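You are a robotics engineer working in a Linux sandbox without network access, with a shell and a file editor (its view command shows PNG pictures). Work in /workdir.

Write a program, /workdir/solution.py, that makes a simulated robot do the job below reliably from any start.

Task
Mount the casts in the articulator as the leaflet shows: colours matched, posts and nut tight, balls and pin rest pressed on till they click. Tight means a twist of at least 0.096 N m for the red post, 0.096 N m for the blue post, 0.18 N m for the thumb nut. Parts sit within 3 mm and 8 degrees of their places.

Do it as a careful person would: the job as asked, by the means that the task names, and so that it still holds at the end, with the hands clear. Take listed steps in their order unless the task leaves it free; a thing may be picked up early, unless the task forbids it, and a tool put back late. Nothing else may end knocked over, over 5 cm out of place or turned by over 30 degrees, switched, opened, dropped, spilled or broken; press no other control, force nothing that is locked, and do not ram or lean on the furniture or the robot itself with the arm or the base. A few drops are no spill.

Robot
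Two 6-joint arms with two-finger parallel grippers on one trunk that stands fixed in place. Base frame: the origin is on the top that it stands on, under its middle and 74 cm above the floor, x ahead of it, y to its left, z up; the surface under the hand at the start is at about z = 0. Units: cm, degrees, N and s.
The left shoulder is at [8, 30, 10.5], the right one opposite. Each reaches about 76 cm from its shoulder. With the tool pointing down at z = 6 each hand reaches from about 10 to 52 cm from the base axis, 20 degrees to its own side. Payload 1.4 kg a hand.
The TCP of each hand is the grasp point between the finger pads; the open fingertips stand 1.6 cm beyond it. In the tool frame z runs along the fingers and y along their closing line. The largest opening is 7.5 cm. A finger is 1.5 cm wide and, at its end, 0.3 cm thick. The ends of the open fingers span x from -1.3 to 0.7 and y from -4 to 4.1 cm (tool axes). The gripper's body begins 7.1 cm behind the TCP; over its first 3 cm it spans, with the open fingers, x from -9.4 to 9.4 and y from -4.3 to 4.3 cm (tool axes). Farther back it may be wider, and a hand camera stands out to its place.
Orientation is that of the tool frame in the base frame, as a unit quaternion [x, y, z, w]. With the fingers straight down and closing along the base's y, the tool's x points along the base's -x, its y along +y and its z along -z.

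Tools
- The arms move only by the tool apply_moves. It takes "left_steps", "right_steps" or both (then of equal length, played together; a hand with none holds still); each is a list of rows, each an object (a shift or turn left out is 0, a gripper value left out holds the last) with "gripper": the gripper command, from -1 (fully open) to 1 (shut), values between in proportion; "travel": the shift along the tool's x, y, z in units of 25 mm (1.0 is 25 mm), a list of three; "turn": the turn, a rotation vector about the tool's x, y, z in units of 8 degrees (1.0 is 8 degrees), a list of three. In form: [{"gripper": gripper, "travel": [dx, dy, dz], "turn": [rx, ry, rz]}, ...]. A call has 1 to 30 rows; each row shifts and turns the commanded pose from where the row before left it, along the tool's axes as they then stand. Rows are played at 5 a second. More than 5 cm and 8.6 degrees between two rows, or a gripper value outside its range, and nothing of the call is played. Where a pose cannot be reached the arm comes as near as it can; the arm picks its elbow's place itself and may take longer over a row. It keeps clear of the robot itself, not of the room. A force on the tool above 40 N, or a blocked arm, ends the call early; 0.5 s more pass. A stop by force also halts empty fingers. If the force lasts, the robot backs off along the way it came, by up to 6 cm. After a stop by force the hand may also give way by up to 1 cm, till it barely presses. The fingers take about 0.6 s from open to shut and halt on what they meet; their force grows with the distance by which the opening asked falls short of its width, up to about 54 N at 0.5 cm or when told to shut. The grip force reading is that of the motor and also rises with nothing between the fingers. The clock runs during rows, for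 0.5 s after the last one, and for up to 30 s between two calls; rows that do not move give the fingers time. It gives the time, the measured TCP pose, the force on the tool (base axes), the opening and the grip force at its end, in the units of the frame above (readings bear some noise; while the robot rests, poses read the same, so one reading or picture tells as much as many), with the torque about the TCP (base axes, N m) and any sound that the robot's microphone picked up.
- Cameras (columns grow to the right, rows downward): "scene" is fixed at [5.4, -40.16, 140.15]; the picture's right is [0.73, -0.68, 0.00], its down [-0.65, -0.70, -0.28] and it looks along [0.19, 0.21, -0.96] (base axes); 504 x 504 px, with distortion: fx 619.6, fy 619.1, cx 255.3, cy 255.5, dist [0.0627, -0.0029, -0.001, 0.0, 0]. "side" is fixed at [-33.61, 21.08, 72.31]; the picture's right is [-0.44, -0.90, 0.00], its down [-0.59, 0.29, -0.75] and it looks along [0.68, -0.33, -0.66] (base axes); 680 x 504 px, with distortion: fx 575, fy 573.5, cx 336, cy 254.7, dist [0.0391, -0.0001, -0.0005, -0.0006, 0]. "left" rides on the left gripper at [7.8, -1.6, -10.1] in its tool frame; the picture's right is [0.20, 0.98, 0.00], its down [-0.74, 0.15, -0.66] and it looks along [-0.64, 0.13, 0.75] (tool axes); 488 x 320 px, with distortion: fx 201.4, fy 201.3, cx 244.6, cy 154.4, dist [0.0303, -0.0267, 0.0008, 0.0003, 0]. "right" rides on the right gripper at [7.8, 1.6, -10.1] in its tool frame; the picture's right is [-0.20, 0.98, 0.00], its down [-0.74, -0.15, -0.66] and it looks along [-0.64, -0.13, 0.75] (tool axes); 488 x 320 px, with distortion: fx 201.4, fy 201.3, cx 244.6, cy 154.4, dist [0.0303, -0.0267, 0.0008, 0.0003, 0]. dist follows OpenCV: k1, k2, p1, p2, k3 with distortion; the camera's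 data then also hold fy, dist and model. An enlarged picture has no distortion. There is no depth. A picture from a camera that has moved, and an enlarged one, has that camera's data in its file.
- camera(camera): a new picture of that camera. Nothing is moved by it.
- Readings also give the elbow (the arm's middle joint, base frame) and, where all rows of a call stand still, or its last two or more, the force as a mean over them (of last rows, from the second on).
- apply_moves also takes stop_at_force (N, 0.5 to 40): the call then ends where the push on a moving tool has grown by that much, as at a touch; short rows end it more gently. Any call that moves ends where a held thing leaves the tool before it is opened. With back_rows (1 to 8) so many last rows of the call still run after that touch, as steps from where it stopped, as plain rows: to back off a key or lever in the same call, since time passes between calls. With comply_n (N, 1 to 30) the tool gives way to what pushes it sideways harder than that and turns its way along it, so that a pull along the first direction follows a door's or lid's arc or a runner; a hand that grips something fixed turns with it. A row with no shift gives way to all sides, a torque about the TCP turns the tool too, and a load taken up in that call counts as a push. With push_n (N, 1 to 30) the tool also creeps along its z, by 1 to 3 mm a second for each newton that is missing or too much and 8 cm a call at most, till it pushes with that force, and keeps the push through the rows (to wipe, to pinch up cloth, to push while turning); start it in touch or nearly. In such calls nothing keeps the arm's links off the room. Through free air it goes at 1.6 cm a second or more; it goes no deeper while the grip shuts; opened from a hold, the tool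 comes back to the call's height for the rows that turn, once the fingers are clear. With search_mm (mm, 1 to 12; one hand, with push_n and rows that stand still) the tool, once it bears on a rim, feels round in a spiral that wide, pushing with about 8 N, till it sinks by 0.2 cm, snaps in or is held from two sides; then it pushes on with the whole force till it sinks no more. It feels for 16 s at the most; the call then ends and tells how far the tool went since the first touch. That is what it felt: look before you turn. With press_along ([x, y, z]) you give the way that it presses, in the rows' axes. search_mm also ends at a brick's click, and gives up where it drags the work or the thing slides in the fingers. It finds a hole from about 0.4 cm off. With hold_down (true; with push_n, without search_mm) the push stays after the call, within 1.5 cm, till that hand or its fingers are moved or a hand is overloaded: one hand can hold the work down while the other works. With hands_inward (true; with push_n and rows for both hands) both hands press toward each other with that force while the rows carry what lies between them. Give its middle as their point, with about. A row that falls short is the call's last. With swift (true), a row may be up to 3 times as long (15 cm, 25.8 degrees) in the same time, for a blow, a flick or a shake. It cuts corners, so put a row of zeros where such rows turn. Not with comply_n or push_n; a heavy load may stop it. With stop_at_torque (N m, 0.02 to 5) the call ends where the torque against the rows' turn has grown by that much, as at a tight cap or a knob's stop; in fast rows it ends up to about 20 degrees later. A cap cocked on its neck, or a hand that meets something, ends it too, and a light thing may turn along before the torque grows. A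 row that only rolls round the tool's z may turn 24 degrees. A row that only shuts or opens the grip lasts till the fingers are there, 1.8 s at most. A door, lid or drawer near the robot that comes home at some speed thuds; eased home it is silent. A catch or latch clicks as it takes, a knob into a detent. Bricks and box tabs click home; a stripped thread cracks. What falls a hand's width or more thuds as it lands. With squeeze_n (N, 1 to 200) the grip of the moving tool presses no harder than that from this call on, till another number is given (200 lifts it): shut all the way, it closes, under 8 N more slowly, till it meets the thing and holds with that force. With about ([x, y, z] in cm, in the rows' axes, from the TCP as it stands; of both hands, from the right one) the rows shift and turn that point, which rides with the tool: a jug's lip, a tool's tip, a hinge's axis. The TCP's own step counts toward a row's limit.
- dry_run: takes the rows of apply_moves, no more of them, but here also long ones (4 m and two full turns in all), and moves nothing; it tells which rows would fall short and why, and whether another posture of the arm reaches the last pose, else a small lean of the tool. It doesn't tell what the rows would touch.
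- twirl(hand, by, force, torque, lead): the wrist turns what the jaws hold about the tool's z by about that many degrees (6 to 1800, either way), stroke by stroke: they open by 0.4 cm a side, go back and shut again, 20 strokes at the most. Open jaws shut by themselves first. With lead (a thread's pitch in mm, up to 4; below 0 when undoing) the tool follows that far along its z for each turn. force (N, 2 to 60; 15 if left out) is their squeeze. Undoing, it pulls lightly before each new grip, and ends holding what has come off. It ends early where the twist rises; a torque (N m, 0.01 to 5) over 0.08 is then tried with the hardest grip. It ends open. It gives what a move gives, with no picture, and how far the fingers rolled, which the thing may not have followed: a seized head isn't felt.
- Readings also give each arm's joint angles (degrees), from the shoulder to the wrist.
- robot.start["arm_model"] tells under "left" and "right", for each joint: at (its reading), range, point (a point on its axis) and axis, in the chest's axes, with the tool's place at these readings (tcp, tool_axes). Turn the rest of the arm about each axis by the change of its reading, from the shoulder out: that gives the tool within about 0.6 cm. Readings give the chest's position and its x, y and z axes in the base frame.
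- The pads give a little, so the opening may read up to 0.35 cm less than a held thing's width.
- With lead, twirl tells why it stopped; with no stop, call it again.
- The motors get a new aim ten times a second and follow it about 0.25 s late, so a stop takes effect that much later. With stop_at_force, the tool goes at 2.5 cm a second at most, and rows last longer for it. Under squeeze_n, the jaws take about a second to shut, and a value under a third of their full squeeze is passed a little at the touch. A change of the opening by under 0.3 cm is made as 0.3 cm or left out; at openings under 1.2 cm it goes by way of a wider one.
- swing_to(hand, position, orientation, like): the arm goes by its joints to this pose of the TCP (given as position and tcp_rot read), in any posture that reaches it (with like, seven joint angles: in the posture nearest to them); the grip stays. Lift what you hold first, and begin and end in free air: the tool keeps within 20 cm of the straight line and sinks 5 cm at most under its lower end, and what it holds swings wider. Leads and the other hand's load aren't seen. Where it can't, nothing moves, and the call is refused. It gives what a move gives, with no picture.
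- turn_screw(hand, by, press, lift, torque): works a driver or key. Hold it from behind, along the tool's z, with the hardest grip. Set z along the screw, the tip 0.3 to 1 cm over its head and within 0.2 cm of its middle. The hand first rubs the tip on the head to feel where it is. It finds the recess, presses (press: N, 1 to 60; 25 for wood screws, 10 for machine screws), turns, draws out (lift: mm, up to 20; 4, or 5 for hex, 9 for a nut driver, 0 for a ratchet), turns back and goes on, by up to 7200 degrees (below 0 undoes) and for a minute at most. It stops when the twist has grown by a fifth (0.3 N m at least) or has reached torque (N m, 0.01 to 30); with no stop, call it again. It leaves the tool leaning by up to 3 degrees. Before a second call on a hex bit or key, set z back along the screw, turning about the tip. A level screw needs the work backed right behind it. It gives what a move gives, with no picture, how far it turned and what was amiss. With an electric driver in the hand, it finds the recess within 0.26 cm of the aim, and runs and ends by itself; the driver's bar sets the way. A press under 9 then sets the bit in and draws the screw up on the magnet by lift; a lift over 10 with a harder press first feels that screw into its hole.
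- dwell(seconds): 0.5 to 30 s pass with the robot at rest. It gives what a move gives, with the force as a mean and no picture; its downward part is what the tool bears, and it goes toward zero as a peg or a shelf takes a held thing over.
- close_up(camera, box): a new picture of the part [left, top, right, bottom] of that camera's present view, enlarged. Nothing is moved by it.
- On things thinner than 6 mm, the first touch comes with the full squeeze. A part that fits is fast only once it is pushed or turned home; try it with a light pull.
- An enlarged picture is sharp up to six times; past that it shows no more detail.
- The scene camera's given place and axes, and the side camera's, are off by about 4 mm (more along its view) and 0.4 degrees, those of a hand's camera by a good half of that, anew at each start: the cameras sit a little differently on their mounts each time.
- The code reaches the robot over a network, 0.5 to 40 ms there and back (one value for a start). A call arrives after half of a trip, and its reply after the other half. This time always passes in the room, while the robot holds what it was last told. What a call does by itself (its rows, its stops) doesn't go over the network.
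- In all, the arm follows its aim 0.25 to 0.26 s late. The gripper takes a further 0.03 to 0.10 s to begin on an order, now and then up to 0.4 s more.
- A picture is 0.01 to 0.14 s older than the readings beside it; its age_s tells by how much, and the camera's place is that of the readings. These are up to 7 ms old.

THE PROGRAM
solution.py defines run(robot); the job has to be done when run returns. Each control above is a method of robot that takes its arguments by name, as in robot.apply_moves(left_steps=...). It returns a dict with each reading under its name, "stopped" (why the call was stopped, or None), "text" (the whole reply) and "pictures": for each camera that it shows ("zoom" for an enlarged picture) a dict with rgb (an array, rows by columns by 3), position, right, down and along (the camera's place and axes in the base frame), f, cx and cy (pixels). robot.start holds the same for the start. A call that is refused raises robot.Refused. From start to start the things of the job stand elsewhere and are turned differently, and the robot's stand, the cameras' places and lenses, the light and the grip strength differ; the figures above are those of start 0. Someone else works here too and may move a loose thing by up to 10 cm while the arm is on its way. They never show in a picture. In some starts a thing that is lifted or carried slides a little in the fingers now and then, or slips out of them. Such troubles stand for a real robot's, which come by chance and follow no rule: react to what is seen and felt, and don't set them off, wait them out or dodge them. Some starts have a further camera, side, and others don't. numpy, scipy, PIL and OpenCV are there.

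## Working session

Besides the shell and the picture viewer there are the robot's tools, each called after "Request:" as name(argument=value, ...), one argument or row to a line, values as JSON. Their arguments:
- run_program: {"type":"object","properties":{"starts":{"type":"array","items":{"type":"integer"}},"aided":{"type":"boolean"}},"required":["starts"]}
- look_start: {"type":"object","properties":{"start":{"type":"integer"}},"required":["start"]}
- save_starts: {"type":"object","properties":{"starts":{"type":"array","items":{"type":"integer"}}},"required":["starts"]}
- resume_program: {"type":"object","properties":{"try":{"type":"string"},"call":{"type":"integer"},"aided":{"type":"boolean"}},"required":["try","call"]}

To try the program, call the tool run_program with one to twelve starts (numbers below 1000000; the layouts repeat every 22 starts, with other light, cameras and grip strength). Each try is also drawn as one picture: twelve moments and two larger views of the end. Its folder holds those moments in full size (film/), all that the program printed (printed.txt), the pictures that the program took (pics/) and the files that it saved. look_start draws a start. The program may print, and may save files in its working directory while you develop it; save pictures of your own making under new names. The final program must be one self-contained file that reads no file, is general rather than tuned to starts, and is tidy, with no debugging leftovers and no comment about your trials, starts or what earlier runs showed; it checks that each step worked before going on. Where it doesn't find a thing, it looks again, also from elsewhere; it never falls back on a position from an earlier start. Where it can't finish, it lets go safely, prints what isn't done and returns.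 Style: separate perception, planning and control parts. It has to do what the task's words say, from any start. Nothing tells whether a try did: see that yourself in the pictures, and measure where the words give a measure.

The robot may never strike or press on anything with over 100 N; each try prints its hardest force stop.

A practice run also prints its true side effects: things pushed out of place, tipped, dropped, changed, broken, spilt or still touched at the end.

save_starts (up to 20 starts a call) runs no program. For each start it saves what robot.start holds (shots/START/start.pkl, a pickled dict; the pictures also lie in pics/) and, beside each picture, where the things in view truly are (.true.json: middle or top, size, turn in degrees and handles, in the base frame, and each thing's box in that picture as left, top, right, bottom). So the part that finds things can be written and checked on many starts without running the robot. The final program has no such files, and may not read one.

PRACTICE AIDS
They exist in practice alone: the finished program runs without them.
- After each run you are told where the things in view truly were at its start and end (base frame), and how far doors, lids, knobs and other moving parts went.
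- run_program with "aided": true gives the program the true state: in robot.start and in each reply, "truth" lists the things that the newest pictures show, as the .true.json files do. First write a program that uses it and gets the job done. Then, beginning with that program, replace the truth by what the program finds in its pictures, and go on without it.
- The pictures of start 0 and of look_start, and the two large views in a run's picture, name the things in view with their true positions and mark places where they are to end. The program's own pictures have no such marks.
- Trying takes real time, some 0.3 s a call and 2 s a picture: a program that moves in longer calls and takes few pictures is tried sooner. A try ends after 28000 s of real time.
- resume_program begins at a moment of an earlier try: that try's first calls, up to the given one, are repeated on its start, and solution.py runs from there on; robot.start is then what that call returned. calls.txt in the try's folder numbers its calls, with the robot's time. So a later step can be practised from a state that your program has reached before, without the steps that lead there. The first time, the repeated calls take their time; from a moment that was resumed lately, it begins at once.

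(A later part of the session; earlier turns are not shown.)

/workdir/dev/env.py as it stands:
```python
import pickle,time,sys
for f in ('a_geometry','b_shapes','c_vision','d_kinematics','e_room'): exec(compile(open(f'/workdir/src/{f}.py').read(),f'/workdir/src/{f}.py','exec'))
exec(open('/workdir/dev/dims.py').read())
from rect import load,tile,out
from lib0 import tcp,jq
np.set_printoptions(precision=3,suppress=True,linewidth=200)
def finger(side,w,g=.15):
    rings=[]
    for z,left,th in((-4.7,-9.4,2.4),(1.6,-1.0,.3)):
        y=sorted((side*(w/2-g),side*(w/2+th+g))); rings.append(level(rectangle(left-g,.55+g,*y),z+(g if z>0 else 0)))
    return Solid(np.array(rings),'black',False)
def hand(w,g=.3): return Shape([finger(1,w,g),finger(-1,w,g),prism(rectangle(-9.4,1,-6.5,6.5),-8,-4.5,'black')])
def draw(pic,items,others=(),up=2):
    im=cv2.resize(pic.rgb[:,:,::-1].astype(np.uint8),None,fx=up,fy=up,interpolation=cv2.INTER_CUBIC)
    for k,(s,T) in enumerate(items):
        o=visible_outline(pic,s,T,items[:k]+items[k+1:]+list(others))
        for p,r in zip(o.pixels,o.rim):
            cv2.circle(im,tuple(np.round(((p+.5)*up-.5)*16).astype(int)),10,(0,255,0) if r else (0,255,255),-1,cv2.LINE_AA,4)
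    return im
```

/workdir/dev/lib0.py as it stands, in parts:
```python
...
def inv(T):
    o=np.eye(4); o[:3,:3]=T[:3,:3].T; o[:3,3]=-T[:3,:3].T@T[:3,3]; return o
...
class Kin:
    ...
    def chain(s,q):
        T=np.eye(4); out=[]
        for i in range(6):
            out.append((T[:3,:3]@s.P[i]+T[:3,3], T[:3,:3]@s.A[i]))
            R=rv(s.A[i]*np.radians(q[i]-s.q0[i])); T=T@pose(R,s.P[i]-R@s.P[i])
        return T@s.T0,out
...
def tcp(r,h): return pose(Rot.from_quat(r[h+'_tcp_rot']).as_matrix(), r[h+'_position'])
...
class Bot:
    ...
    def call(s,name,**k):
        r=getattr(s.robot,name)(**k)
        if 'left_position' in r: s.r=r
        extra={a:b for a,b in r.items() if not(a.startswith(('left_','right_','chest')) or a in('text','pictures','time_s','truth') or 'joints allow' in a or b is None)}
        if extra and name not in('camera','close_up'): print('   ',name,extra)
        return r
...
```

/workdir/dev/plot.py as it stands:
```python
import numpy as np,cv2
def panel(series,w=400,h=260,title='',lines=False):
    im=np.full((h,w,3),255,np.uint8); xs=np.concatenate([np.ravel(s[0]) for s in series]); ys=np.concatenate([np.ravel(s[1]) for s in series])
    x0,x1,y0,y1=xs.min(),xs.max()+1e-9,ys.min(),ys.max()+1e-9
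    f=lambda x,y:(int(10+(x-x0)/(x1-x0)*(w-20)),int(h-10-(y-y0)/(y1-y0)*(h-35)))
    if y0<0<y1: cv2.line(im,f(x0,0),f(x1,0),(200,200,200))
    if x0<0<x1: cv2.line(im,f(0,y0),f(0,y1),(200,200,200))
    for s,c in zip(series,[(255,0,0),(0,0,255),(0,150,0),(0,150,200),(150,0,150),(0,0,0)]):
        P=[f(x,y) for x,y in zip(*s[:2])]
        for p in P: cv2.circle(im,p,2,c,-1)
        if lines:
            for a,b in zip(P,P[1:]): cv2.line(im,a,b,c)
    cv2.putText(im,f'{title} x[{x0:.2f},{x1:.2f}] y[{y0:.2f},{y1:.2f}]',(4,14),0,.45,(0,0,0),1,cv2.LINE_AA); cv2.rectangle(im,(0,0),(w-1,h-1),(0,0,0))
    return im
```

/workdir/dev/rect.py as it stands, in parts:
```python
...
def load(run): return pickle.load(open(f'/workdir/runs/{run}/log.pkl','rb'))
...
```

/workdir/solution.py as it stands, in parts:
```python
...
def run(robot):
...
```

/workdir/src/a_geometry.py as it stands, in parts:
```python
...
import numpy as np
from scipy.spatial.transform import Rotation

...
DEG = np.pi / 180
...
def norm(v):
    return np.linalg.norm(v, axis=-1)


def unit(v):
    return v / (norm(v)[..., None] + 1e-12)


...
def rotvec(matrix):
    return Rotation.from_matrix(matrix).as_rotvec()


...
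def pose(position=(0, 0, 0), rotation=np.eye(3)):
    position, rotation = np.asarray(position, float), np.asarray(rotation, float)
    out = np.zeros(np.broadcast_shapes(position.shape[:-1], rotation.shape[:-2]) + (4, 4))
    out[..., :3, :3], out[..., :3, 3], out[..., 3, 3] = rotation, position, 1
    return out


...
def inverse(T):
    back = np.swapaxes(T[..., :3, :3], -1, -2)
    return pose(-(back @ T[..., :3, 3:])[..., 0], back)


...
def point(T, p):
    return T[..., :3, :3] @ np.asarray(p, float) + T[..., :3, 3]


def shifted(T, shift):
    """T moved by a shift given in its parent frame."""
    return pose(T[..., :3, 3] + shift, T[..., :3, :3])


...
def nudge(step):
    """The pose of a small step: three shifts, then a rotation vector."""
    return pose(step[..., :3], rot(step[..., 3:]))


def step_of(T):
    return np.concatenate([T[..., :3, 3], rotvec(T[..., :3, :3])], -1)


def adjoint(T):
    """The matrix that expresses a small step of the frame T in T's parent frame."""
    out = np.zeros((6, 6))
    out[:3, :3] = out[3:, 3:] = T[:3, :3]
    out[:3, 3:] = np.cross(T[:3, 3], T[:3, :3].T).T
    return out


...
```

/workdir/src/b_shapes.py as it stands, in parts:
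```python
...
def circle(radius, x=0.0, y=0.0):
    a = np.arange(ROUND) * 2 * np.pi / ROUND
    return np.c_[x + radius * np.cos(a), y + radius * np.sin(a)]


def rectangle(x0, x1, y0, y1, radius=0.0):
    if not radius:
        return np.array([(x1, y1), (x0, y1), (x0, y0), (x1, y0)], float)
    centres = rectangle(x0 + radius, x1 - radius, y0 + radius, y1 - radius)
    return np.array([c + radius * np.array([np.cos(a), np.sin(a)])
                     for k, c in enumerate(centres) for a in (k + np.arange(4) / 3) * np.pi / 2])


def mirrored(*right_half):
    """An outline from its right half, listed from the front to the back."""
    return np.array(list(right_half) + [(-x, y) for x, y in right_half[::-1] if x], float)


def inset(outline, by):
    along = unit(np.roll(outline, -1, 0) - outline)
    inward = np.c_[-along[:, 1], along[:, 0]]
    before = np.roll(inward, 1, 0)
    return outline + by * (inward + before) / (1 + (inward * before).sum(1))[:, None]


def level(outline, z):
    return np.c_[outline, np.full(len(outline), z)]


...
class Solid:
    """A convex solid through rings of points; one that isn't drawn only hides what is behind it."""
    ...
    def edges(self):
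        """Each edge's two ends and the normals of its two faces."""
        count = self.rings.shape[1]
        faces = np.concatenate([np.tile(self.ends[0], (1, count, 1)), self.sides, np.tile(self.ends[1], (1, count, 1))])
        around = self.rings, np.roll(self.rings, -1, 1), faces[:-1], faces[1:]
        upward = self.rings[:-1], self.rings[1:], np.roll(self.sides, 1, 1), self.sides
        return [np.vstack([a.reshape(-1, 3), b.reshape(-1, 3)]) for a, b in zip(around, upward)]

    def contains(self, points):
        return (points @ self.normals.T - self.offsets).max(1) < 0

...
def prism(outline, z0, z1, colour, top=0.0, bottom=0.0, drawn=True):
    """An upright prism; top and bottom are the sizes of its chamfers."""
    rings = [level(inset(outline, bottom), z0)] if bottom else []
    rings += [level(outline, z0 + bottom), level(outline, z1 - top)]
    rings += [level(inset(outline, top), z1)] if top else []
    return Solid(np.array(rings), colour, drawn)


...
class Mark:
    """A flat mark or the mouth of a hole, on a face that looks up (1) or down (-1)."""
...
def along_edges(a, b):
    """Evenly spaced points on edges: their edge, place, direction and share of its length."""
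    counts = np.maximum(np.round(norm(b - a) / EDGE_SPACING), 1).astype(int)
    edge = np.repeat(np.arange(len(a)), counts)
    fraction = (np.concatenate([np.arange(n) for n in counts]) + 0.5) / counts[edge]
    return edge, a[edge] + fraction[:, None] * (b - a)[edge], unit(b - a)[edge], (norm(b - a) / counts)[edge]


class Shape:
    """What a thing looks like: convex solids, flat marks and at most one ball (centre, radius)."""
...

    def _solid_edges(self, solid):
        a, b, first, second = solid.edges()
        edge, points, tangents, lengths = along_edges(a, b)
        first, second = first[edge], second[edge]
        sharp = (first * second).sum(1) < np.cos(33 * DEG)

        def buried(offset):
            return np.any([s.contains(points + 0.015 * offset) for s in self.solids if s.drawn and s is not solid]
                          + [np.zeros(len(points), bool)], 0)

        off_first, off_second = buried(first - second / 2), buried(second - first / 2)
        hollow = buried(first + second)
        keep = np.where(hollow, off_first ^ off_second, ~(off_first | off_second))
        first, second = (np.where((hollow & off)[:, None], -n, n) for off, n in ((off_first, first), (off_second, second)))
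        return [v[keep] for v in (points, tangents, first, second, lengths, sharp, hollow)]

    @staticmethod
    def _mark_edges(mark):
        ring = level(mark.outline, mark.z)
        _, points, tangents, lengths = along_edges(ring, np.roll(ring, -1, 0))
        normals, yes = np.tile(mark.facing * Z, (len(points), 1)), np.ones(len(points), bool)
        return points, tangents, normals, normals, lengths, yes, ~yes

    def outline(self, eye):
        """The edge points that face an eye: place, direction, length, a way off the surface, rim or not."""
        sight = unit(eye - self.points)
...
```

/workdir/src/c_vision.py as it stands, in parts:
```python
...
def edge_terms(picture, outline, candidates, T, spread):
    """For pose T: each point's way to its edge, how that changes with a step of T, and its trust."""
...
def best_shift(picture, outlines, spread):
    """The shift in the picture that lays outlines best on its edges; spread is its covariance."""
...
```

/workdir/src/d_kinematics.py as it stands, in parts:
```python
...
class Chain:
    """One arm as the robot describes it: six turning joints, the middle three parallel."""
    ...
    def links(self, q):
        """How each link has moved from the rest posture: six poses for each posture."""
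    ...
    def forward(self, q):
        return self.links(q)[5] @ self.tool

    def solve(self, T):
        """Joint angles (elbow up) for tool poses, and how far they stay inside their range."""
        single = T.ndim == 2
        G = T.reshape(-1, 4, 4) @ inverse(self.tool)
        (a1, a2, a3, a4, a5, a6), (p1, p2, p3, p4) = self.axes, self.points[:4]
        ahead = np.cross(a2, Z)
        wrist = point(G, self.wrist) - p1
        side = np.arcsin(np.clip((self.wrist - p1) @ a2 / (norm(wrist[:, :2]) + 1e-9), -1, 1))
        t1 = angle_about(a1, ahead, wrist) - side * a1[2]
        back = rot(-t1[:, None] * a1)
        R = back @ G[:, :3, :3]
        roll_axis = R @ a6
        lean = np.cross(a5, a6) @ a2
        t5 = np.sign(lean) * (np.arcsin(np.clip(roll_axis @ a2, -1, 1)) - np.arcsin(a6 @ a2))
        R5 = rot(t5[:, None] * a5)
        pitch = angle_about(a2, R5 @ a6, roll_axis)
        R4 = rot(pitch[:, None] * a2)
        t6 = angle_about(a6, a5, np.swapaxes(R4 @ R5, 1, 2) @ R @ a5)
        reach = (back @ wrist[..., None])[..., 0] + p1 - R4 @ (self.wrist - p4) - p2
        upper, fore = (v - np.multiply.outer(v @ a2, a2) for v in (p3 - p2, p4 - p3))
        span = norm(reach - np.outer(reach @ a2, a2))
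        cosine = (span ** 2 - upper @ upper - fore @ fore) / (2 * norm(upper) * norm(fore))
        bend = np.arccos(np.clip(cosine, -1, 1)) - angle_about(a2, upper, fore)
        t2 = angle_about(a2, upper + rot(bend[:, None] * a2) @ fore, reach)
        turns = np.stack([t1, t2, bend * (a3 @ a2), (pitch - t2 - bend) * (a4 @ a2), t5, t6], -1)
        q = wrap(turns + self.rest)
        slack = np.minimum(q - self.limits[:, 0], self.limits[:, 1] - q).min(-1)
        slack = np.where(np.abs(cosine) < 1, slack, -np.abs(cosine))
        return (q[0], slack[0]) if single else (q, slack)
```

View /workdir/pics/m1.png

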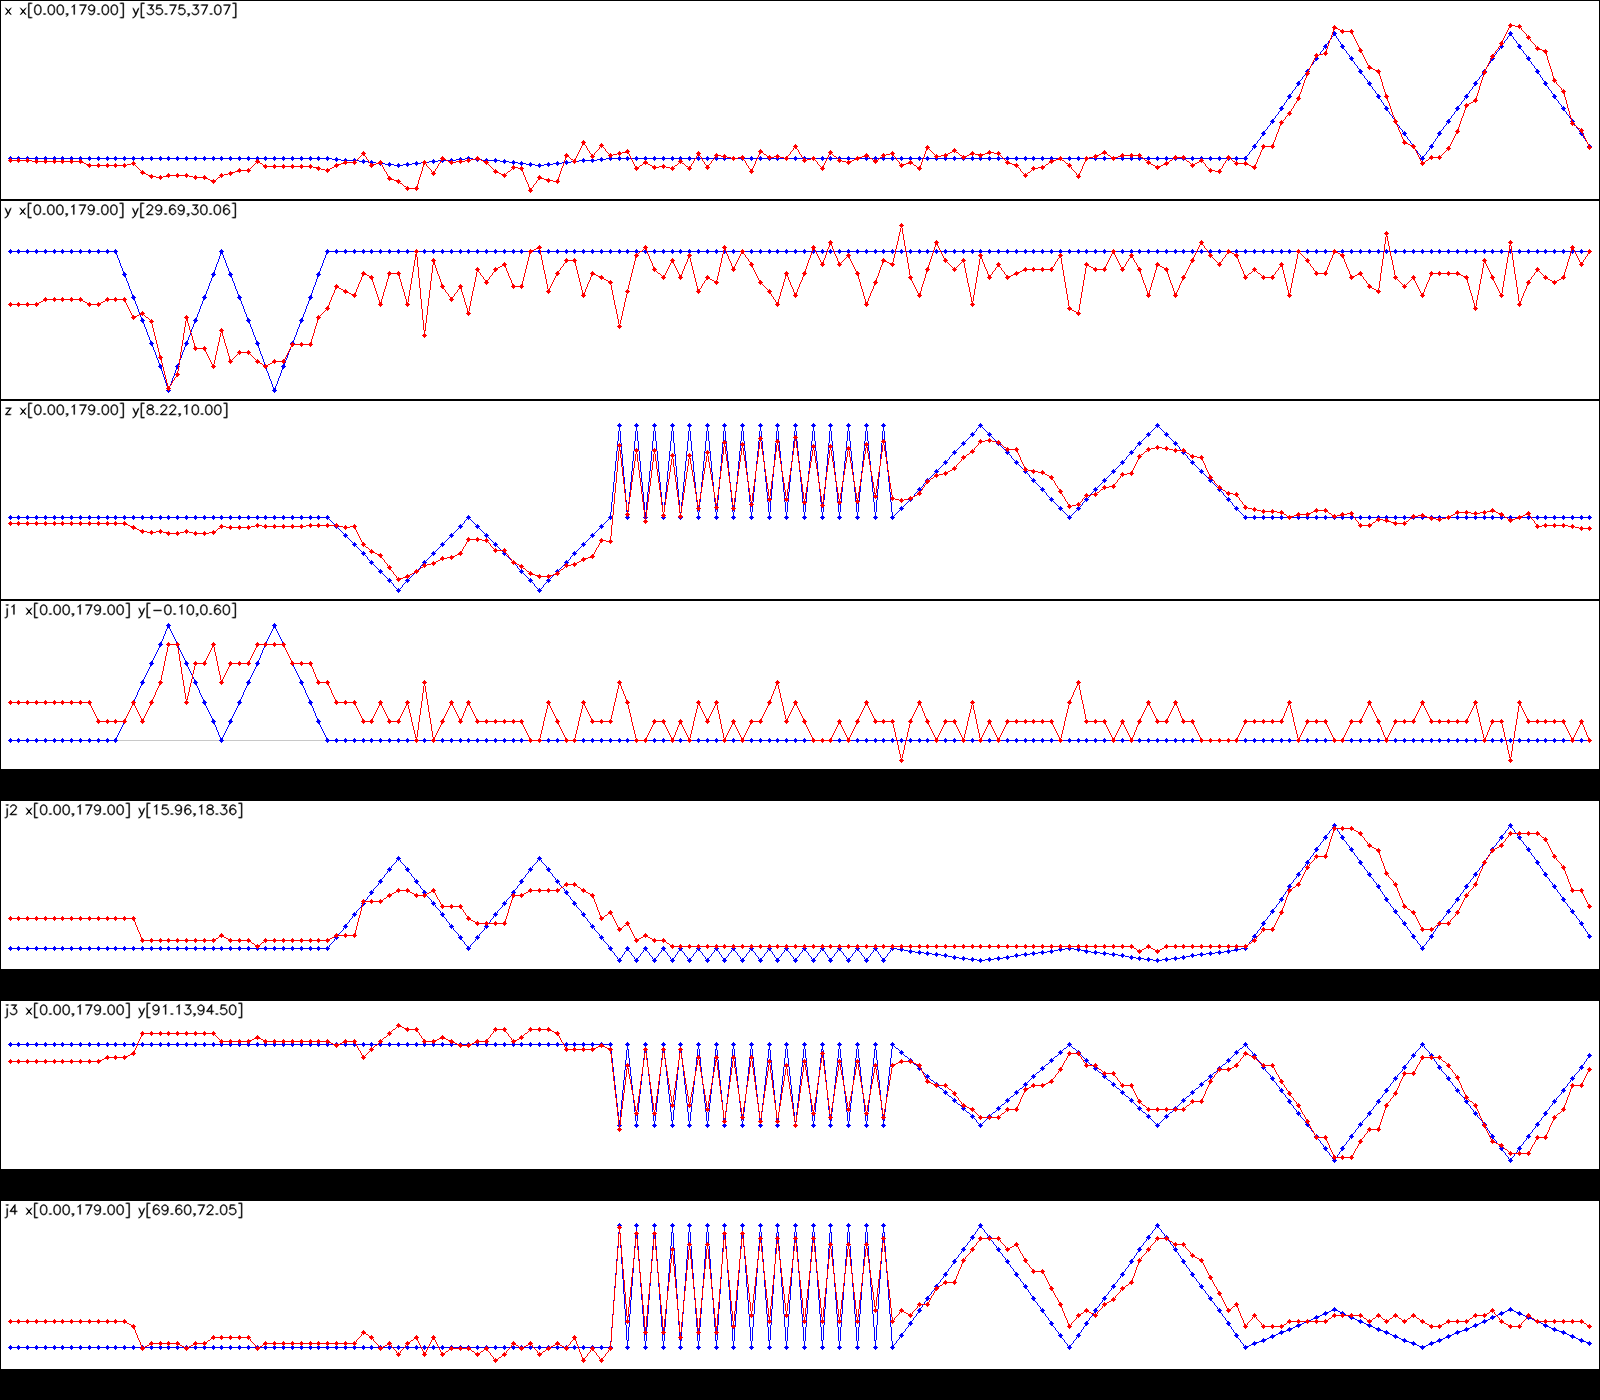

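```bash
cd /workdir/dev && cat > t8.py <<'E'
exec(open('env.py').read())
from plot import panel
data=pickle.load(open('cal2.pkl','rb'))
def torques(c,q):
    L=c.links(q); com=[(c.points[1]+c.points[2])/2,(c.points[2]+c.points[3])/2,c.points[4],c.wrist+(-0,0,0),point(c.tool,(-3,0,-9))]
    m=[1.47,.98,.47,.4,.9]; P=[point(L[k+1],com[k]) for k in range(5)]; tau=np.zeros((len(q),6))
    for j in range(6):
        a=L[j][:,:3,:3]@c.axes[j]; p=point(L[j],c.points[j])
        for k in range(5):
            if k+1>=j: tau[:,j]+=(np.cross(P[k]-p,-9.81*m[k]*Z)/100*a).sum(1)
    return tau
U=np.r_[1,1,1,DEG,DEG,DEG]
def gn(res,sd,it=6):
    p=np.zeros(len(sd)); idx=np.flatnonzero(sd>0)
    for _ in range(it):
        r=res(p); J=np.stack([(res(p+1e-3*sd[i]*np.eye(len(p))[i])-r)/1e-3 for i in idx],-1)
        n2=(r**2).sum(1); w=1/np.sqrt(1+n2/30); Jw=(J*w[:,None,None]).reshape(-1,len(idx)); rw=(r*w[:,None]).ravel()
        H=Jw.T@Jw+np.eye(len(idx)); p[idx]-=sd[idx]*np.linalg.solve(H,Jw.T@rw+p[idx]/sd[idx])
    r=res(p); s=np.zeros(len(p)); s[idx]=np.sqrt(np.diag(np.linalg.inv(H)))*sd[idx]
    return p,(30*np.log(1+(r**2).sum(1)/30)).sum()+((p[idx]/sd[idx])**2).sum()+np.linalg.slogdet(H)[1],s
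ims=[]
for run in('009_start2','009_start0','009_start13'):
    st=pickle.load(open(f'/workdir/shots/{run[9:]}/start.pkl','rb'))
    CH={h:Chain(st['arm_model'][h],np.array(st['chest position'])) for h in('left','right')}
    d=[x for x in data if x['run']==run]; h=d[0]['h']; c=CH[h]
    A=np.vstack([np.c_[np.eye(3),x['Tr'][:3,:3].T] for x in d]); b=np.concatenate([x['M'][:3,3] for x in d]); s=np.linalg.lstsq(A,b,rcond=None)[0]
    M=pose(s[:3],Rotation.from_matrix([x['M'][:3,:3] for x in d]).mean().as_matrix()); print(run,h,s,rotvec(M[:3,:3])/DEG)
    q=c.solve(np.array([x['Tr'] for x in d]))[0]; tau=torques(c,q); S=[]
    _,steps=pickle.load(open(f'/workdir/runs/{run}/steps.pkl','rb')); qs=np.array([c.solve(tcp(s['r2'] or s['r'],h))[0] for s in steps]); play=np.zeros(6); PL=[]
    for i,s in enumerate(steps):
        if i: play=np.clip(play+(qs[i]-qs[i-1])/(.2*DEG),-1,1)
        if s['r2']: PL.append(play)
    PL=np.vstack([PL,np.sign(q[64:]-q[63:-1])])
    for x in d: w,V=np.linalg.eigh(x['I']); S.append((V*np.sqrt(w.clip(0))).T)
    S=np.array(S); W0=np.array([x['W'] for x in d]); Ti=inverse(np.array([x['T'] for x in d]))
    def res(p,raw=False):
        dq,B,dm,sag,gain,bl,gs=p[:6]*DEG,p[6:12]*U,p[12:18]*U,p[18:24]*DEG,p[24:30]*.01,p[30:36]*DEG,p[36:42]*DEG
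        Tt=pose(c.foot)@nudge(B)@pose(-c.foot)@c.forward(q+dq+sag*tau+gain*(q-c.rest)+bl*PL*(np.abs(tau)<p[42]+.15)+gs*np.tanh(tau/.1))
        if raw==2: return Tt
        e=step_of(Ti@inverse(Tt@M@nudge(dm))@W0)
        return e if raw else (S@e[...,None])[...,0]
    for use in((0,0,0,0,0),(1,0,0,0,0),(0,1,0,0,0),(0,0,1,0,0),(0,0,0,1,0),(0,0,0,0,1),(1,0,0,1,1),(1,1,1,1,1)):
        sd=np.r_[[4]*6,2,2,2,[.5*use[2]]*2,0,[.25]*3,[.25]*3,np.array([0,.3,.3,1,1,1])*use[0],np.ones(6)*2*use[1],np.ones(6)*.3*use[3],np.ones(6)*.3*use[4],0]
        p,cost,s=gn(res,sd); f=lambda v,n=1:' '.join(f'{x:.{n}f}' for x in v) if np.abs(v).max()>0 else ''
        print(use,'cost %.0f'%cost,'dq',f(p[:6]),'|B',f(p[6:11]),'|m',f(p[12:18],2),'|sag',f(p[19:24],2),'|g',f(p[24:30]),'|bl',f(p[30:36],2),'|gs',f(p[37:42],2),'|r',f(np.median(np.abs(res(p,True)[64:]),0)/U,2))
    P0=c.forward(c.solve(tcp(st,h))[0]); q0=c.solve(P0)[0]
    print('   at start',(p[6:9]+c.forward(q0+p[:6]*DEG+p[18:24]*DEG*torques(c,q0[None])[0])[:3,3]-P0[:3,3]), 'tau',tau.mean(0),tau.std(0))
E
time python3 t8.py
```

```text
009_start2 left [  7.815  -1.624 -10.074  -0.117  -0.055  -0.078] [-34.285 -27.925  74.764]
(0, 0, 0, 0, 0) cost 3952 dq 0.8 0.2 0.6 2.0 1.7 -2.6 |B 1.2 -0.3 -0.1 0.0 0.0 |m -0.03 -0.03 -0.05 -0.43 0.12 0.13 |sag  |g  |bl  |gs  |r 0.03 0.04 0.04 0.29 0.49 0.16
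(1, 0, 0, 0, 0) cost 3637 dq 0.9 -2.8 1.2 3.3 1.7 -2.5 |B 1.7 -0.6 -1.0 0.0 0.0 |m -0.02 -0.05 -0.12 -0.78 0.12 0.12 |sag 0.18 -0.10 0.37 1.03 3.20 |g  |bl  |gs  |r 0.02 0.03 0.02 0.46 0.35 0.17
(0, 1, 0, 0, 0) cost 3423 dq 1.8 -0.2 -0.1 2.9 1.8 -2.4 |B 1.4 -0.3 -1.0 0.0 0.0 |m -0.01 0.23 -0.29 -0.85 0.07 0.08 |sag  |g -2.3 -0.5 -1.7 -1.4 -1.0 0.0 |bl  |gs  |r 0.03 0.03 0.02 0.37 0.42 0.14
(0, 0, 1, 0, 0) cost 3804 dq 0.9 1.0 0.3 2.2 1.7 -2.4 |B 1.4 -0.3 -0.4 0.0 -1.1 |m 0.09 0.06 -0.07 -0.36 -0.09 -0.09 |sag  |g  |bl  |gs  |r 0.03 0.03 0.04 0.21 0.28 0.14
(0, 0, 0, 1, 0) cost 1977 dq 0.8 0.1 0.1 2.4 1.8 -2.6 |B 1.1 -0.3 -0.5 0.0 0.0 |m -0.08 0.04 -0.04 -0.41 0.18 0.19 |sag  |g  |bl -0.13 0.00 0.00 -0.06 -0.05 0.00 |gs  |r 0.02 0.04 0.05 0.27 0.35 0.10
(0, 0, 0, 0, 1) cost 3686 dq 0.9 0.1 0.4 2.0 1.7 -2.5 |B 1.2 -0.2 -0.2 0.0 0.0 |m -0.03 -0.07 0.03 -0.31 0.16 0.16 |sag  |g  |bl  |gs 0.00 0.00 0.17 0.06 0.11 |r 0.03 0.04 0.04 0.26 0.54 0.12
(1, 0, 0, 1, 1) cost 1515 dq 0.8 -0.2 0.9 2.3 1.7 -2.6 |B 1.1 -0.2 -0.5 0.0 0.0 |m -0.08 -0.02 0.08 -0.19 0.24 0.25 |sag 0.01 -0.16 0.37 0.09 -0.15 |g  |bl -0.13 0.00 0.00 -0.05 -0.04 -0.01 |gs -0.00 0.00 0.13 0.08 0.02 |r 0.01 0.03 0.02 0.23 0.39 0.10
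(1, 1, 1, 1, 1) cost 1367 dq 0.7 -1.4 1.6 2.5 1.6 -2.6 |B 1.2 -0.2 -0.6 0.5 -0.3 |m 0.02 0.05 0.04 -0.16 0.02 0.03 |sag 0.16 -0.29 0.42 -0.34 0.01 |g 0.2 -2.0 -0.0 -0.1 0.0 0.1 |bl -0.13 0.00 0.00 -0.05 -0.04 -0.02 |gs -0.01 0.01 0.11 0.10 0.12 |r 0.01 0.03 0.02 0.18 0.13 0.09
   at start [ 0.143  0.18  -0.261] tau [ 0.     9.743  5.772  0.205 -0.007  0.001] [0.    1.871 0.294 0.324 0.109 0.022]
009_start0 right [  7.814   1.62  -10.057  -0.068   0.063  -0.15 ] [-29.555 -36.31   96.846]
(0, 0, 0, 0, 0) cost 3342 dq 0.4 0.6 0.2 -0.1 -0.5 2.1 |B 0.3 -0.4 -0.1 0.0 0.0 |m 0.27 -0.15 -0.38 -0.59 0.03 -0.05 |sag  |g  |bl  |gs  |r 0.04 0.05 0.07 0.28 0.90 0.19
(1, 0, 0, 0, 0) cost 2847 dq 0.6 -2.2 2.4 0.2 -0.4 2.2 |B 0.7 -0.3 -0.3 0.0 0.0 |m 0.26 -0.26 -0.24 -0.53 0.05 -0.03 |sag 0.22 -0.28 0.95 1.72 2.38 |g  |bl  |gs  |r 0.03 0.03 0.06 0.48 0.94 0.19
(0, 1, 0, 0, 0) cost 2712 dq 1.2 -0.2 -0.1 0.9 -0.4 2.2 |B 0.4 -0.4 -0.6 0.0 0.0 |m 0.33 -0.24 -0.11 -0.61 -0.00 -0.09 |sag  |g -1.7 0.6 -1.6 -3.4 -2.7 0.3 |bl  |gs  |r 0.03 0.02 0.05 0.39 0.83 0.23
(0, 0, 1, 0, 0) cost 3101 dq 0.5 2.8 -0.2 -0.1 -0.5 2.1 |B 0.4 -0.4 -0.4 0.7 -2.2 |m 0.21 -0.01 -0.40 -0.33 0.20 0.12 |sag  |g  |bl  |gs  |r 0.03 0.05 0.04 0.31 0.45 0.18
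(0, 0, 0, 1, 0) cost 2163 dq 0.3 0.3 -0.2 0.3 -0.5 1.9 |B 0.2 -0.4 -0.4 0.0 0.0 |m 0.31 -0.12 -0.28 -0.39 -0.00 -0.09 |sag  |g  |bl -0.11 0.00 0.00 -0.05 -0.06 -0.02 |gs  |r 0.04 0.06 0.07 0.39 0.79 0.09
(0, 0, 0, 0, 1) cost 2912 dq 0.5 0.2 0.2 -0.2 -0.5 2.1 |B 0.3 -0.5 -0.0 0.0 0.0 |m 0.27 -0.26 -0.27 -0.54 0.02 -0.06 |sag  |g  |bl  |gs 0.31 0.00 0.13 0.05 0.45 |r 0.04 0.03 0.07 0.38 0.90 0.16
(1, 0, 0, 1, 1) cost 1484 dq 0.5 -0.2 1.0 -0.1 -0.4 2.1 |B 0.2 -0.6 -0.1 0.0 0.0 |m 0.33 -0.23 -0.12 -0.17 -0.10 -0.18 |sag -0.01 -0.19 0.44 0.07 -0.00 |g  |bl -0.11 0.00 0.00 -0.04 -0.06 -0.02 |gs 0.46 0.01 0.11 0.04 -0.06 |r 0.03 0.02 0.03 0.32 0.72 0.13
(1, 1, 1, 1, 1) cost 1321 dq 0.4 0.4 -0.6 0.2 -0.5 2.0 |B 0.2 -0.5 -0.1 0.0 -1.4 |m 0.23 -0.37 0.07 -0.19 0.14 0.07 |sag 0.07 0.00 0.25 0.26 0.20 |g -0.1 -0.5 0.2 -0.5 -1.3 0.1 |bl -0.11 0.00 0.00 -0.04 -0.05 -0.03 |gs 0.44 -0.00 0.11 -0.01 0.13 |r 0.02 0.02 0.03 0.20 0.32 0.12
   at start [ 0.416  0.062 -0.443] tau [ 0.     6.938  5.731  0.183 -0.001  0.001] [0.    1.818 0.324 0.324 0.097 0.019]
009_start13 left [  7.813  -1.622 -10.045  -0.007   0.13   -0.047] [-34.358 -27.942  74.646]
(0, 0, 0, 0, 0) cost 3777 dq -0.3 0.4 0.4 0.2 -0.1 -4.4 |B 0.4 -0.5 0.1 0.0 0.0 |m 0.02 -0.17 -0.34 -0.16 0.26 0.25 |sag  |g  |bl  |gs  |r 0.04 0.03 0.03 0.26 0.41 0.17
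(1, 0, 0, 0, 0) cost 3519 dq -0.2 -2.1 1.0 1.0 -0.1 -4.3 |B 0.8 -0.6 -0.5 0.0 0.0 |m 0.02 -0.21 -0.31 -0.27 0.29 0.28 |sag 0.15 -0.09 0.48 0.94 1.58 |g  |bl  |gs  |r 0.04 0.03 0.03 0.28 0.45 0.17
(0, 1, 0, 0, 0) cost 3417 dq 0.2 -0.2 0.3 0.8 -0.1 -4.3 |B 0.5 -0.5 -0.6 0.0 0.0 |m 0.02 0.05 -0.49 -0.33 0.26 0.25 |sag  |g -1.7 -0.2 -1.4 -1.4 -0.7 -0.0 |bl  |gs  |r 0.04 0.03 0.02 0.19 0.41 0.14
(0, 0, 1, 0, 0) cost 3616 dq -0.3 2.1 -0.1 0.5 -0.2 -4.4 |B 0.6 -0.5 -0.3 -0.2 -1.8 |m 0.09 -0.04 -0.41 -0.11 0.11 0.10 |sag  |g  |bl  |gs  |r 0.04 0.03 0.03 0.22 0.36 0.18
(0, 0, 0, 1, 0) cost 1880 dq -0.8 0.0 0.1 0.4 -0.0 -4.9 |B 0.2 -0.7 -0.2 0.0 0.0 |m -0.04 -0.06 -0.29 0.09 0.24 0.25 |sag  |g  |bl -0.13 0.00 0.00 -0.05 -0.06 -0.01 |gs  |r 0.02 0.04 0.04 0.19 0.28 0.10
(0, 0, 0, 0, 1) cost 3611 dq -0.1 0.1 0.4 0.1 -0.1 -4.2 |B 0.4 -0.4 0.1 0.0 0.0 |m 0.03 -0.19 -0.24 0.03 0.31 0.29 |sag  |g  |bl  |gs 0.00 0.00 0.13 0.06 -0.01 |r 0.04 0.03 0.04 0.28 0.36 0.14
(1, 0, 0, 1, 1) cost 1442 dq -0.6 -0.4 0.7 0.4 -0.1 -4.7 |B 0.2 -0.6 -0.2 0.0 0.0 |m -0.05 -0.18 -0.14 0.25 0.31 0.31 |sag 0.02 -0.13 0.47 -0.06 -0.23 |g  |bl -0.14 0.00 0.00 -0.04 -0.05 -0.01 |gs -0.00 0.00 0.10 0.14 -0.01 |r 0.02 0.02 0.03 0.23 0.26 0.10
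(1, 1, 1, 1, 1) cost 1378 dq -0.7 0.9 0.5 0.3 -0.1 -4.8 |B 0.3 -0.7 -0.2 0.1 -0.9 |m 0.03 -0.15 -0.11 0.29 0.13 0.13 |sag -0.04 -0.06 0.39 0.13 -0.22 |g -0.0 0.6 -0.4 -0.4 -0.3 -0.0 |bl -0.13 0.00 0.00 -0.04 -0.04 -0.02 |gs 0.01 0.00 0.10 0.12 0.04 |r 0.02 0.02 0.02 0.18 0.14 0.09
   at start [ 0.171  0.026 -0.545] tau [ 0.     9.195  5.763  0.192  0.007 -0.001] [0.    1.82  0.298 0.319 0.11  0.021]
real	0m2.105s
user	0m2.703s
sys	0m0.043s
```

```bash
cd /workdir
python3 - <<'E'
import re
s=open('src/b_shapes.py').read()
old=s[s.index("    def _solid_edges"):s.index("    @staticmethod\n    def _mark_edges")]
new='''    def _solid_edges(self, solid):
        a, b, first, second = solid.edges()
        edge, points, tangents, lengths = along_edges(a, b)
        first, second = first[edge], second[edge]
        cosine = (first * second).sum(1, keepdims=True)
        others = [s for s in self.solids if s.drawn and s is not solid]

        def buried(offset, solids=others):
            return np.any([s.contains(points + 0.015 * offset) for s in solids] + [np.zeros(len(points), bool)], 0)

        def seamless(face, other):
            beyond = 2 * unit(other - cosine * face)
            return buried(beyond - face, [s for s in others if s.colour == solid.colour]) & ~buried(beyond + face)

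        off_first, off_second = buried(first - second / 2), buried(second - first / 2)
        hollow = buried(first + second)
        keep = np.where(hollow, off_first ^ off_second, ~(off_first | off_second))
        keep &= ~(seamless(first, second) | seamless(second, first))
        first, second = (np.where((hollow & off)[:, None], -n, n) for off, n in ((off_first, first), (off_second, second)))
        return [v[keep] for v in (points, tangents, first, second, lengths, cosine[:, 0] < np.cos(33 * DEG), hollow)]

'''
s=s.replace(old,new)
open('src/b_shapes.py','w').write(s)
E
cat > src/b_things.py <<'E'


def key_block(z, colour):
    return prism(mirrored((0.85, -0.9), (1.35, 0.9)), z, z + 0.6, colour, top=0.12)


def base_shape():
    plates = [prism(outline, 0.3, 1.5, "grey", 0.1, 0.1)
              for outline in (rectangle(-7.4, 7.4, 4.1, 7.5, 0.8), rectangle(-3.2, 3.2, -8.8, 4.4, 1.2))]
    studs = [prism(circle(0.3, x, 5.8), 1.5, 2.7, "grey", 0.08) for x in (-5.5, 5.5)]
    discs = [Mark(circle(1.3, x, 5.8), 1.5, colour) for x, colour in ((-5.5, "red"), (5.5, "blue"))]
    return Shape(plates + studs + [key_block(1.5, "grey"), prism(circle(0.5, 0, -6.8), 1.5, 2.2, "grey", 0.12)], discs)


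def post_shape(colour):
    return Shape([prism(circle(0.9), 0, 6.75, colour), prism(circle(0.44), 6.75, 8.8, "grey", 0.12)])


def ball_shape(colour):
    return Shape([prism(circle(0.89), 0.03, 1.3, colour)], [Mark(circle(0.57), 0.03, colour, -1)], (1.88 * Z, 0.7))


def plate_shape(colour, top):
    return Shape([prism(circle(2.8), 0, 0.97, colour), top], [Mark(mirrored((0, -2.52), (0.42, -1.79)), 1.0, "white")])


def upper_arm_shape():
    sockets = [prism(rectangle(x, x + 2.57, 4.5, 7.07, 0.25), 0, 1.58, "black") for x in (-6.8, 4.23)]
    bars = [prism(rectangle(-1.19, 1.19, -5.77, 4.6), 0.36, 1.18, "grey"),
            prism(rectangle(-4.23, 4.23, 4.6, 6.96), 0.36, 1.18, "grey")]
    holes = [Mark(circle(0.35), 1.18, "black"), Mark(circle(0.34, 0, -6.8), 1.58, "black")]
    return Shape(sockets + bars + [prism(circle(1.08, 0, -6.8), 0, 1.58, "grey")], holes)


CAST = mirrored((1.27, -2.8), (2.64, -1.19), (3.33, 1.77), (2.635, 2.79))
TEETH = mirrored((0.8, -2.0), (2.0, -1.2), (2.7, 0.2), (3.05, 1.7), (2.8, 2.2))
BITE = mirrored((0, -2.74), (1.45, -2.37), (2.7, -1.14), (3.3, 1.05), (3.04, 1.55), (0, 2.35))
SHAPES = {
    "base": base_shape(),
    "board": Shape([prism(rectangle(-7.5, 7.5, -2.4, 2.4), 0, 0.8, "white"), prism(circle(1.1, 5.2), 0.8, 4.2, "white")],
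                   [Mark(circle(0.46, 5.2), 4.2, "grey")]),
    "red post": post_shape("red"),
    "blue post": post_shape("blue"),
    "beam": Shape([prism(rectangle(-6.82, 6.82, -1.1, 1.1, 0.52), 0, 0.95, "grey")],
                  [Mark(circle(0.51, x), 0.97, "black") for x in (-5.5, 5.5)]),
    "red ball": ball_shape("red"),
    "blue ball": ball_shape("blue"),
    "green plate": plate_shape("green", key_block(0.99, "green")),
    "pin rest": Shape([prism(circle(1.5), 0, 1.12, "white")], [Mark(circle(0.5), 1.2, "grey")]),
    "lower cast": Shape([prism(inset(CAST, 0.08), 0, 1.2, "white"), prism(CAST, 1.2, 2.28, "yellow"),
                         prism(TEETH, 2.27, 3.75, "yellow", drawn=False)]),
    "wax bite": Shape([prism(BITE, 0, 0.97, "pink")], [Mark(inset(BITE, 0.24), 0.97, "pink")]),
    "upper cast": Shape([prism(TEETH, -0.05, 1.31, "slate", drawn=False), prism(CAST, 1.3, 2.6, "slate"),
                         prism(inset(CAST, 0.03), 2.6, 3.68, "white"), key_block(3.69, "white")]),
    "orange plate": plate_shape("orange", prism(circle(0.29), 0.97, 3.0, "grey", 0.08)),
    "upper arm": upper_arm_shape(),
    "incisal pin": Shape([prism(circle(0.3), 0, 10.0, "grey"), prism(circle(0.71), 10.0, 11.58, "grey")]),
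    "thumb nut": Shape([prism(circle(1.4), 0, 1.53, "black")], [Mark(circle(0.41), 1.56, "black")]),
}
ROUND_PARTS = {"red post", "blue post", "red ball", "blue ball", "pin rest", "incisal pin", "thumb nut"}


def hand_shape(opening, margin=0.2):
    """The fingers and the hand's body, a little enlarged: they hide what is behind them."""
    def finger(side):
        rings = [level(rectangle(left - margin, 0.55 + margin,
                                 *sorted((side * (opening / 2 - margin / 2), side * (opening / 2 + thick + margin)))), z)
                 for z, left, thick in ((-4.7, -9.4, 2.4), (1.6 + margin, -1.0, 0.3))]
        return Solid(np.array(rings), "black", drawn=False)

    return Shape([finger(1), finger(-1), prism(rectangle(-9.4, 1, -6.5, 6.5), -8, -4.5, "black")])
E
cat > src/c_belief.py <<'E'


# ======================================================================================
# Perception: one joint belief about the arms' errors and the places of things
# ======================================================================================


def spread(shift, turn):
    """The covariance of a small step with these standard deviations (cm; degrees)."""
    return np.diag(np.r_[np.broadcast_to(shift, 3), np.broadcast_to(turn, 3) * DEG] ** 2)


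class HandError:
    """How a hand's true pose differs from its reading.

    The values are a shift of the whole arm, then for each joint an offset, a sag under the hand's
    weight and a wandering rest. Play in the gears is followed from the readings.
    """
    WANDER = np.array([0.07, 0.06, 0.08, 0.15, 0.13, 0.15]) * DEG
    PRIOR = np.r_[1.2, 1.0, 0.6, np.array([0.7, 0.6, 0.6, 3.0, 3.0, 3.5]) * DEG,
                  np.array([0, 0.01, 0.015, 0.05, 0.05, 0]) * DEG, WANDER]
    PLAY = np.array([0.12, 0, 0, 0.04, 0.05, 0.02]) * DEG
    WANDERING = slice(15, 21)

    def __init__(self, chain, at, read):
        self.chain, self.at, self.values = chain, at, np.zeros(len(self.PRIOR))
        self.joints, self.play = chain.solve(read)[0], np.zeros(6)

    def _levers(self, joints):
        return self.chain.rates(joints, (-4, 0, -8))[..., 2, :] - (0, -25, -20, 0, 0, 0)

    def joint_errors(self, joints):
        offsets, sags, wander = self.values[3:].reshape(3, 6)
        return offsets + sags * self._levers(joints) + wander

    def true_pose(self, joints):
        return shifted(self.chain.forward(joints + self.joint_errors(joints)), self.values[:3])

    def joints_for(self, T):
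        """The joint readings at which the hand is truly at T, and the room left in their range."""
        joints, slack = self.chain.solve(shifted(T, -self.values[:3]))
        joints = joints - self.joint_errors(joints - self.values[3:9])
        return joints, np.where(slack < -0.9, slack, self.chain.slack(joints))

    @property
    def pose(self):
        return self.true_pose(self.joints + self.play)

    def slope(self):
        """How a step of the true pose, in its own axes, depends on the values."""
        back = self.pose[:3, :3].T
        rates = self.chain.rates(self.joints + self.joint_errors(self.joints))
        rates = np.vstack([back @ rates[:3], back @ rates[3:]])
        return np.hstack([np.vstack([back, np.zeros((3, 3))]), rates, rates * self._levers(self.joints), rates])


@dataclass
class Frame:
    """A thing or a camera: its pose in its parent's frame, and its place in the covariance."""
    parent: str
    pose: np.ndarray
    at: slice


class Belief:
    """A Kalman filter over frames that hang on the room (None), on a hand or on each other."""

    def __init__(self):
        self.covariance = np.zeros((0, 0))
        self.frames, self.hands = {}, {}

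    def _grow(self, count):
        self.covariance = np.pad(self.covariance, (0, count))
        return slice(len(self.covariance) - count, len(self.covariance))

    def _reset(self, at, covariance):
        self.covariance[at], self.covariance[:, at] = 0, 0
        self.covariance[at, at] = covariance

    def add_hand(self, side, chain, read):
        hand = self.hands[side] = HandError(chain, self._grow(len(HandError.PRIOR)), read)
        self._reset(hand.at, np.diag(hand.PRIOR ** 2))

    def put(self, name, parent, T, covariance):
        """Say anew where a frame is in its parent, forgetting what was known of it."""
        at = self.frames[name].at if name in self.frames else self._grow(6)
        self.frames[name] = Frame(parent, T, at)
        self._reset(at, covariance)

    def loosen(self, name, covariance):
        at = self.frames[name].at
        self.covariance[at, at] += covariance

    def hang(self, name, parent):
        """Let a frame ride with another parent from now on."""
        T, slope = self.relative(name, parent)
        frame = self.frames[name]
        change = np.eye(len(self.covariance))
        change[frame.at] = slope
        self.covariance = change @ self.covariance @ change.T
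        frame.parent, frame.pose = parent, T

    def follow(self, side, read, strain=0.0):
        """Take a hand's new reading; strain (degrees) is how far a load may have bent its joints."""
        hand = self.hands[side]
        joints = hand.chain.solve(read)[0]
        way = norm((joints - hand.joints) * JOINT_WEIGHTS)
        hand.play = np.clip(hand.play - (joints - hand.joints), -hand.PLAY, hand.PLAY)
        hand.joints = joints
        kept = np.exp(-(way + min(10 * way, 2)) / 20)
        at = np.arange(len(self.covariance))[hand.at][hand.WANDERING]
        hand.values[hand.WANDERING] *= kept
        self.covariance[at] *= kept
        self.covariance[:, at] *= kept
        self.covariance[at, at] += (1 - kept ** 2) * hand.WANDER ** 2 + (strain * DEG) ** 2

    def pose(self, name):
        if name is None or name in self.hands:
            return self.hands[name].pose if name else np.eye(4)
        return self.pose(self.frames[name].parent) @ self.frames[name].pose

    def _slope(self, name):
        slope = np.zeros((6, len(self.covariance)))
        if name in self.hands:
            slope[:, self.hands[name].at] = self.hands[name].slope()
        elif name is not None:
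            frame = self.frames[name]
            slope = adjoint(inverse(frame.pose)) @ self._slope(frame.parent)
            slope[:, frame.at] = np.eye(6)
        return slope

    def relative(self, name, other):
        """A frame's pose in another, and how a step of it depends on the filter's state."""
        T = inverse(self.pose(other)) @ self.pose(name)
        return T, self._slope(name) - adjoint(inverse(T)) @ self._slope(other)

    def expect(self, names, other):
        """The poses of frames in another, and their joint covariance."""
        poses, slopes = zip(*(self.relative(name, other) for name in names))
        return poses, np.vstack(slopes) @ self.covariance @ np.vstack(slopes).T

    def absorb(self, findings):
        """Take in findings (name, other frame, pose in it, information, gradient)."""
        information = block_diag(*(f[3] for f in findings))
        gradient = np.concatenate([f[4] for f in findings])
        taken = np.zeros(len(self.covariance))
        for _ in range(3):
            poses, slopes = zip(*(self.relative(*f[:2]) for f in findings))
            slope = np.vstack(slopes)
            off = np.concatenate([step_of(inverse(f[2]) @ T) for f, T in zip(findings, poses)])
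            shared = self.covariance @ slope.T
            gain = np.linalg.solve(np.eye(len(off)) + slope @ shared @ information, shared.T).T
            step = gain @ (gradient + information @ (slope @ taken - off)) - taken
            taken += step
            for hand in self.hands.values():
                hand.values += step[hand.at]
            for frame in self.frames.values():
                frame.pose = frame.pose @ nudge(step[frame.at])
        self.covariance -= gain @ information @ shared.T
        self.covariance = (self.covariance + self.covariance.T) / 2

    def insist(self, name, other, T, shift, turn):
        """Take in that a frame is at T in another, within these deviations (cm; degrees)."""
        self.absorb([(name, other, T, np.diag(1 / spread(shift, turn).diagonal()), np.zeros(6))])
E
python3 - <<'E'
s=open('/workdir/src/a_geometry.py').read()
s=s.replace("from scipy.spatial.transform","from scipy.linalg import block_diag\nfrom scipy.spatial.transform")
open('/workdir/src/a_geometry.py','w').write(s)
s=open('/workdir/src/d_kinematics.py').read()
s=s.replace('''    def solve(self, T):''','''    def rates(self, q, at=(0, 0, 0)):
        """How fast a point of the tool shifts and turns (base axes) with each joint."""
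        links = self.links(q)
        place = point(links[5] @ self.tool, at)
        axes = [L[..., :3, :3] @ a for L, a in zip(links, self.axes)]
        return np.stack([np.concatenate([np.cross(a, place - point(L, p)), a], -1)
                         for L, a, p in zip(links, axes, self.points)], -1)

    def slack(self, q):
        return np.minimum(q - self.limits[:, 0], self.limits[:, 1] - q).min(-1)

    def solve(self, T):''')
s=s.replace('''        slack = np.minimum(q - self.limits[:, 0], self.limits[:, 1] - q).min(-1)
        slack = np.where(np.abs(cosine) < 1, slack, -np.abs(cosine))
''','''        slack = np.where(np.abs(cosine) < 1, self.slack(q), -np.abs(cosine))
''')
open('/workdir/src/d_kinematics.py','w').write(s)
s=open('/workdir/src/c_vision.py').read()
import re
s=re.sub(r'\bspread\b','blur_',s)
s=s.replace("def edge_terms(picture, outline, candidates, T, blur_)","def edge_terms(picture, outline, candidates, T, width)").replace("(misses / blur_)","(misses / width)")
s=s.replace("def best_shift(picture, outlines, blur_)","def best_shift(picture, outlines, covariance)").replace("on its edges; blur_ is its covariance.","on its edges, given the shift's covariance.").replace("np.sqrt(blur_.diagonal()","np.sqrt(covariance.diagonal()").replace("inv(blur_ + 4","inv(covariance + 4")
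s=s.replace("blur_","width")
open('/workdir/src/c_vision.py','w').write(s)
E
grep -n "width" src/c_vision.py
```

```text
89:def edge_terms(picture, outline, candidates, T, width):
94:    likely = strengths * np.exp(-0.5 * (misses / width) ** 2)
144:    def evidence(seen, found, width):
149:                miss, slope, trust = terms[k] = edge_terms(picture, outline, candidates, T, width)
150:                weighted = slope.T * trust * outline.weights / (25 * width ** 2)
165:    for width in (np.array([0.16, 0.09, 0.05, 0]) * scale).clip(fine):
167:        blur = 1.0 if width < 3.5 else 1.5
168:        found = [edge_candidates(picture, o, 3 * width, blur) if len(o.points) else None for o in seen]
170:            settle(*evidence(seen, found, width)[:2])
```

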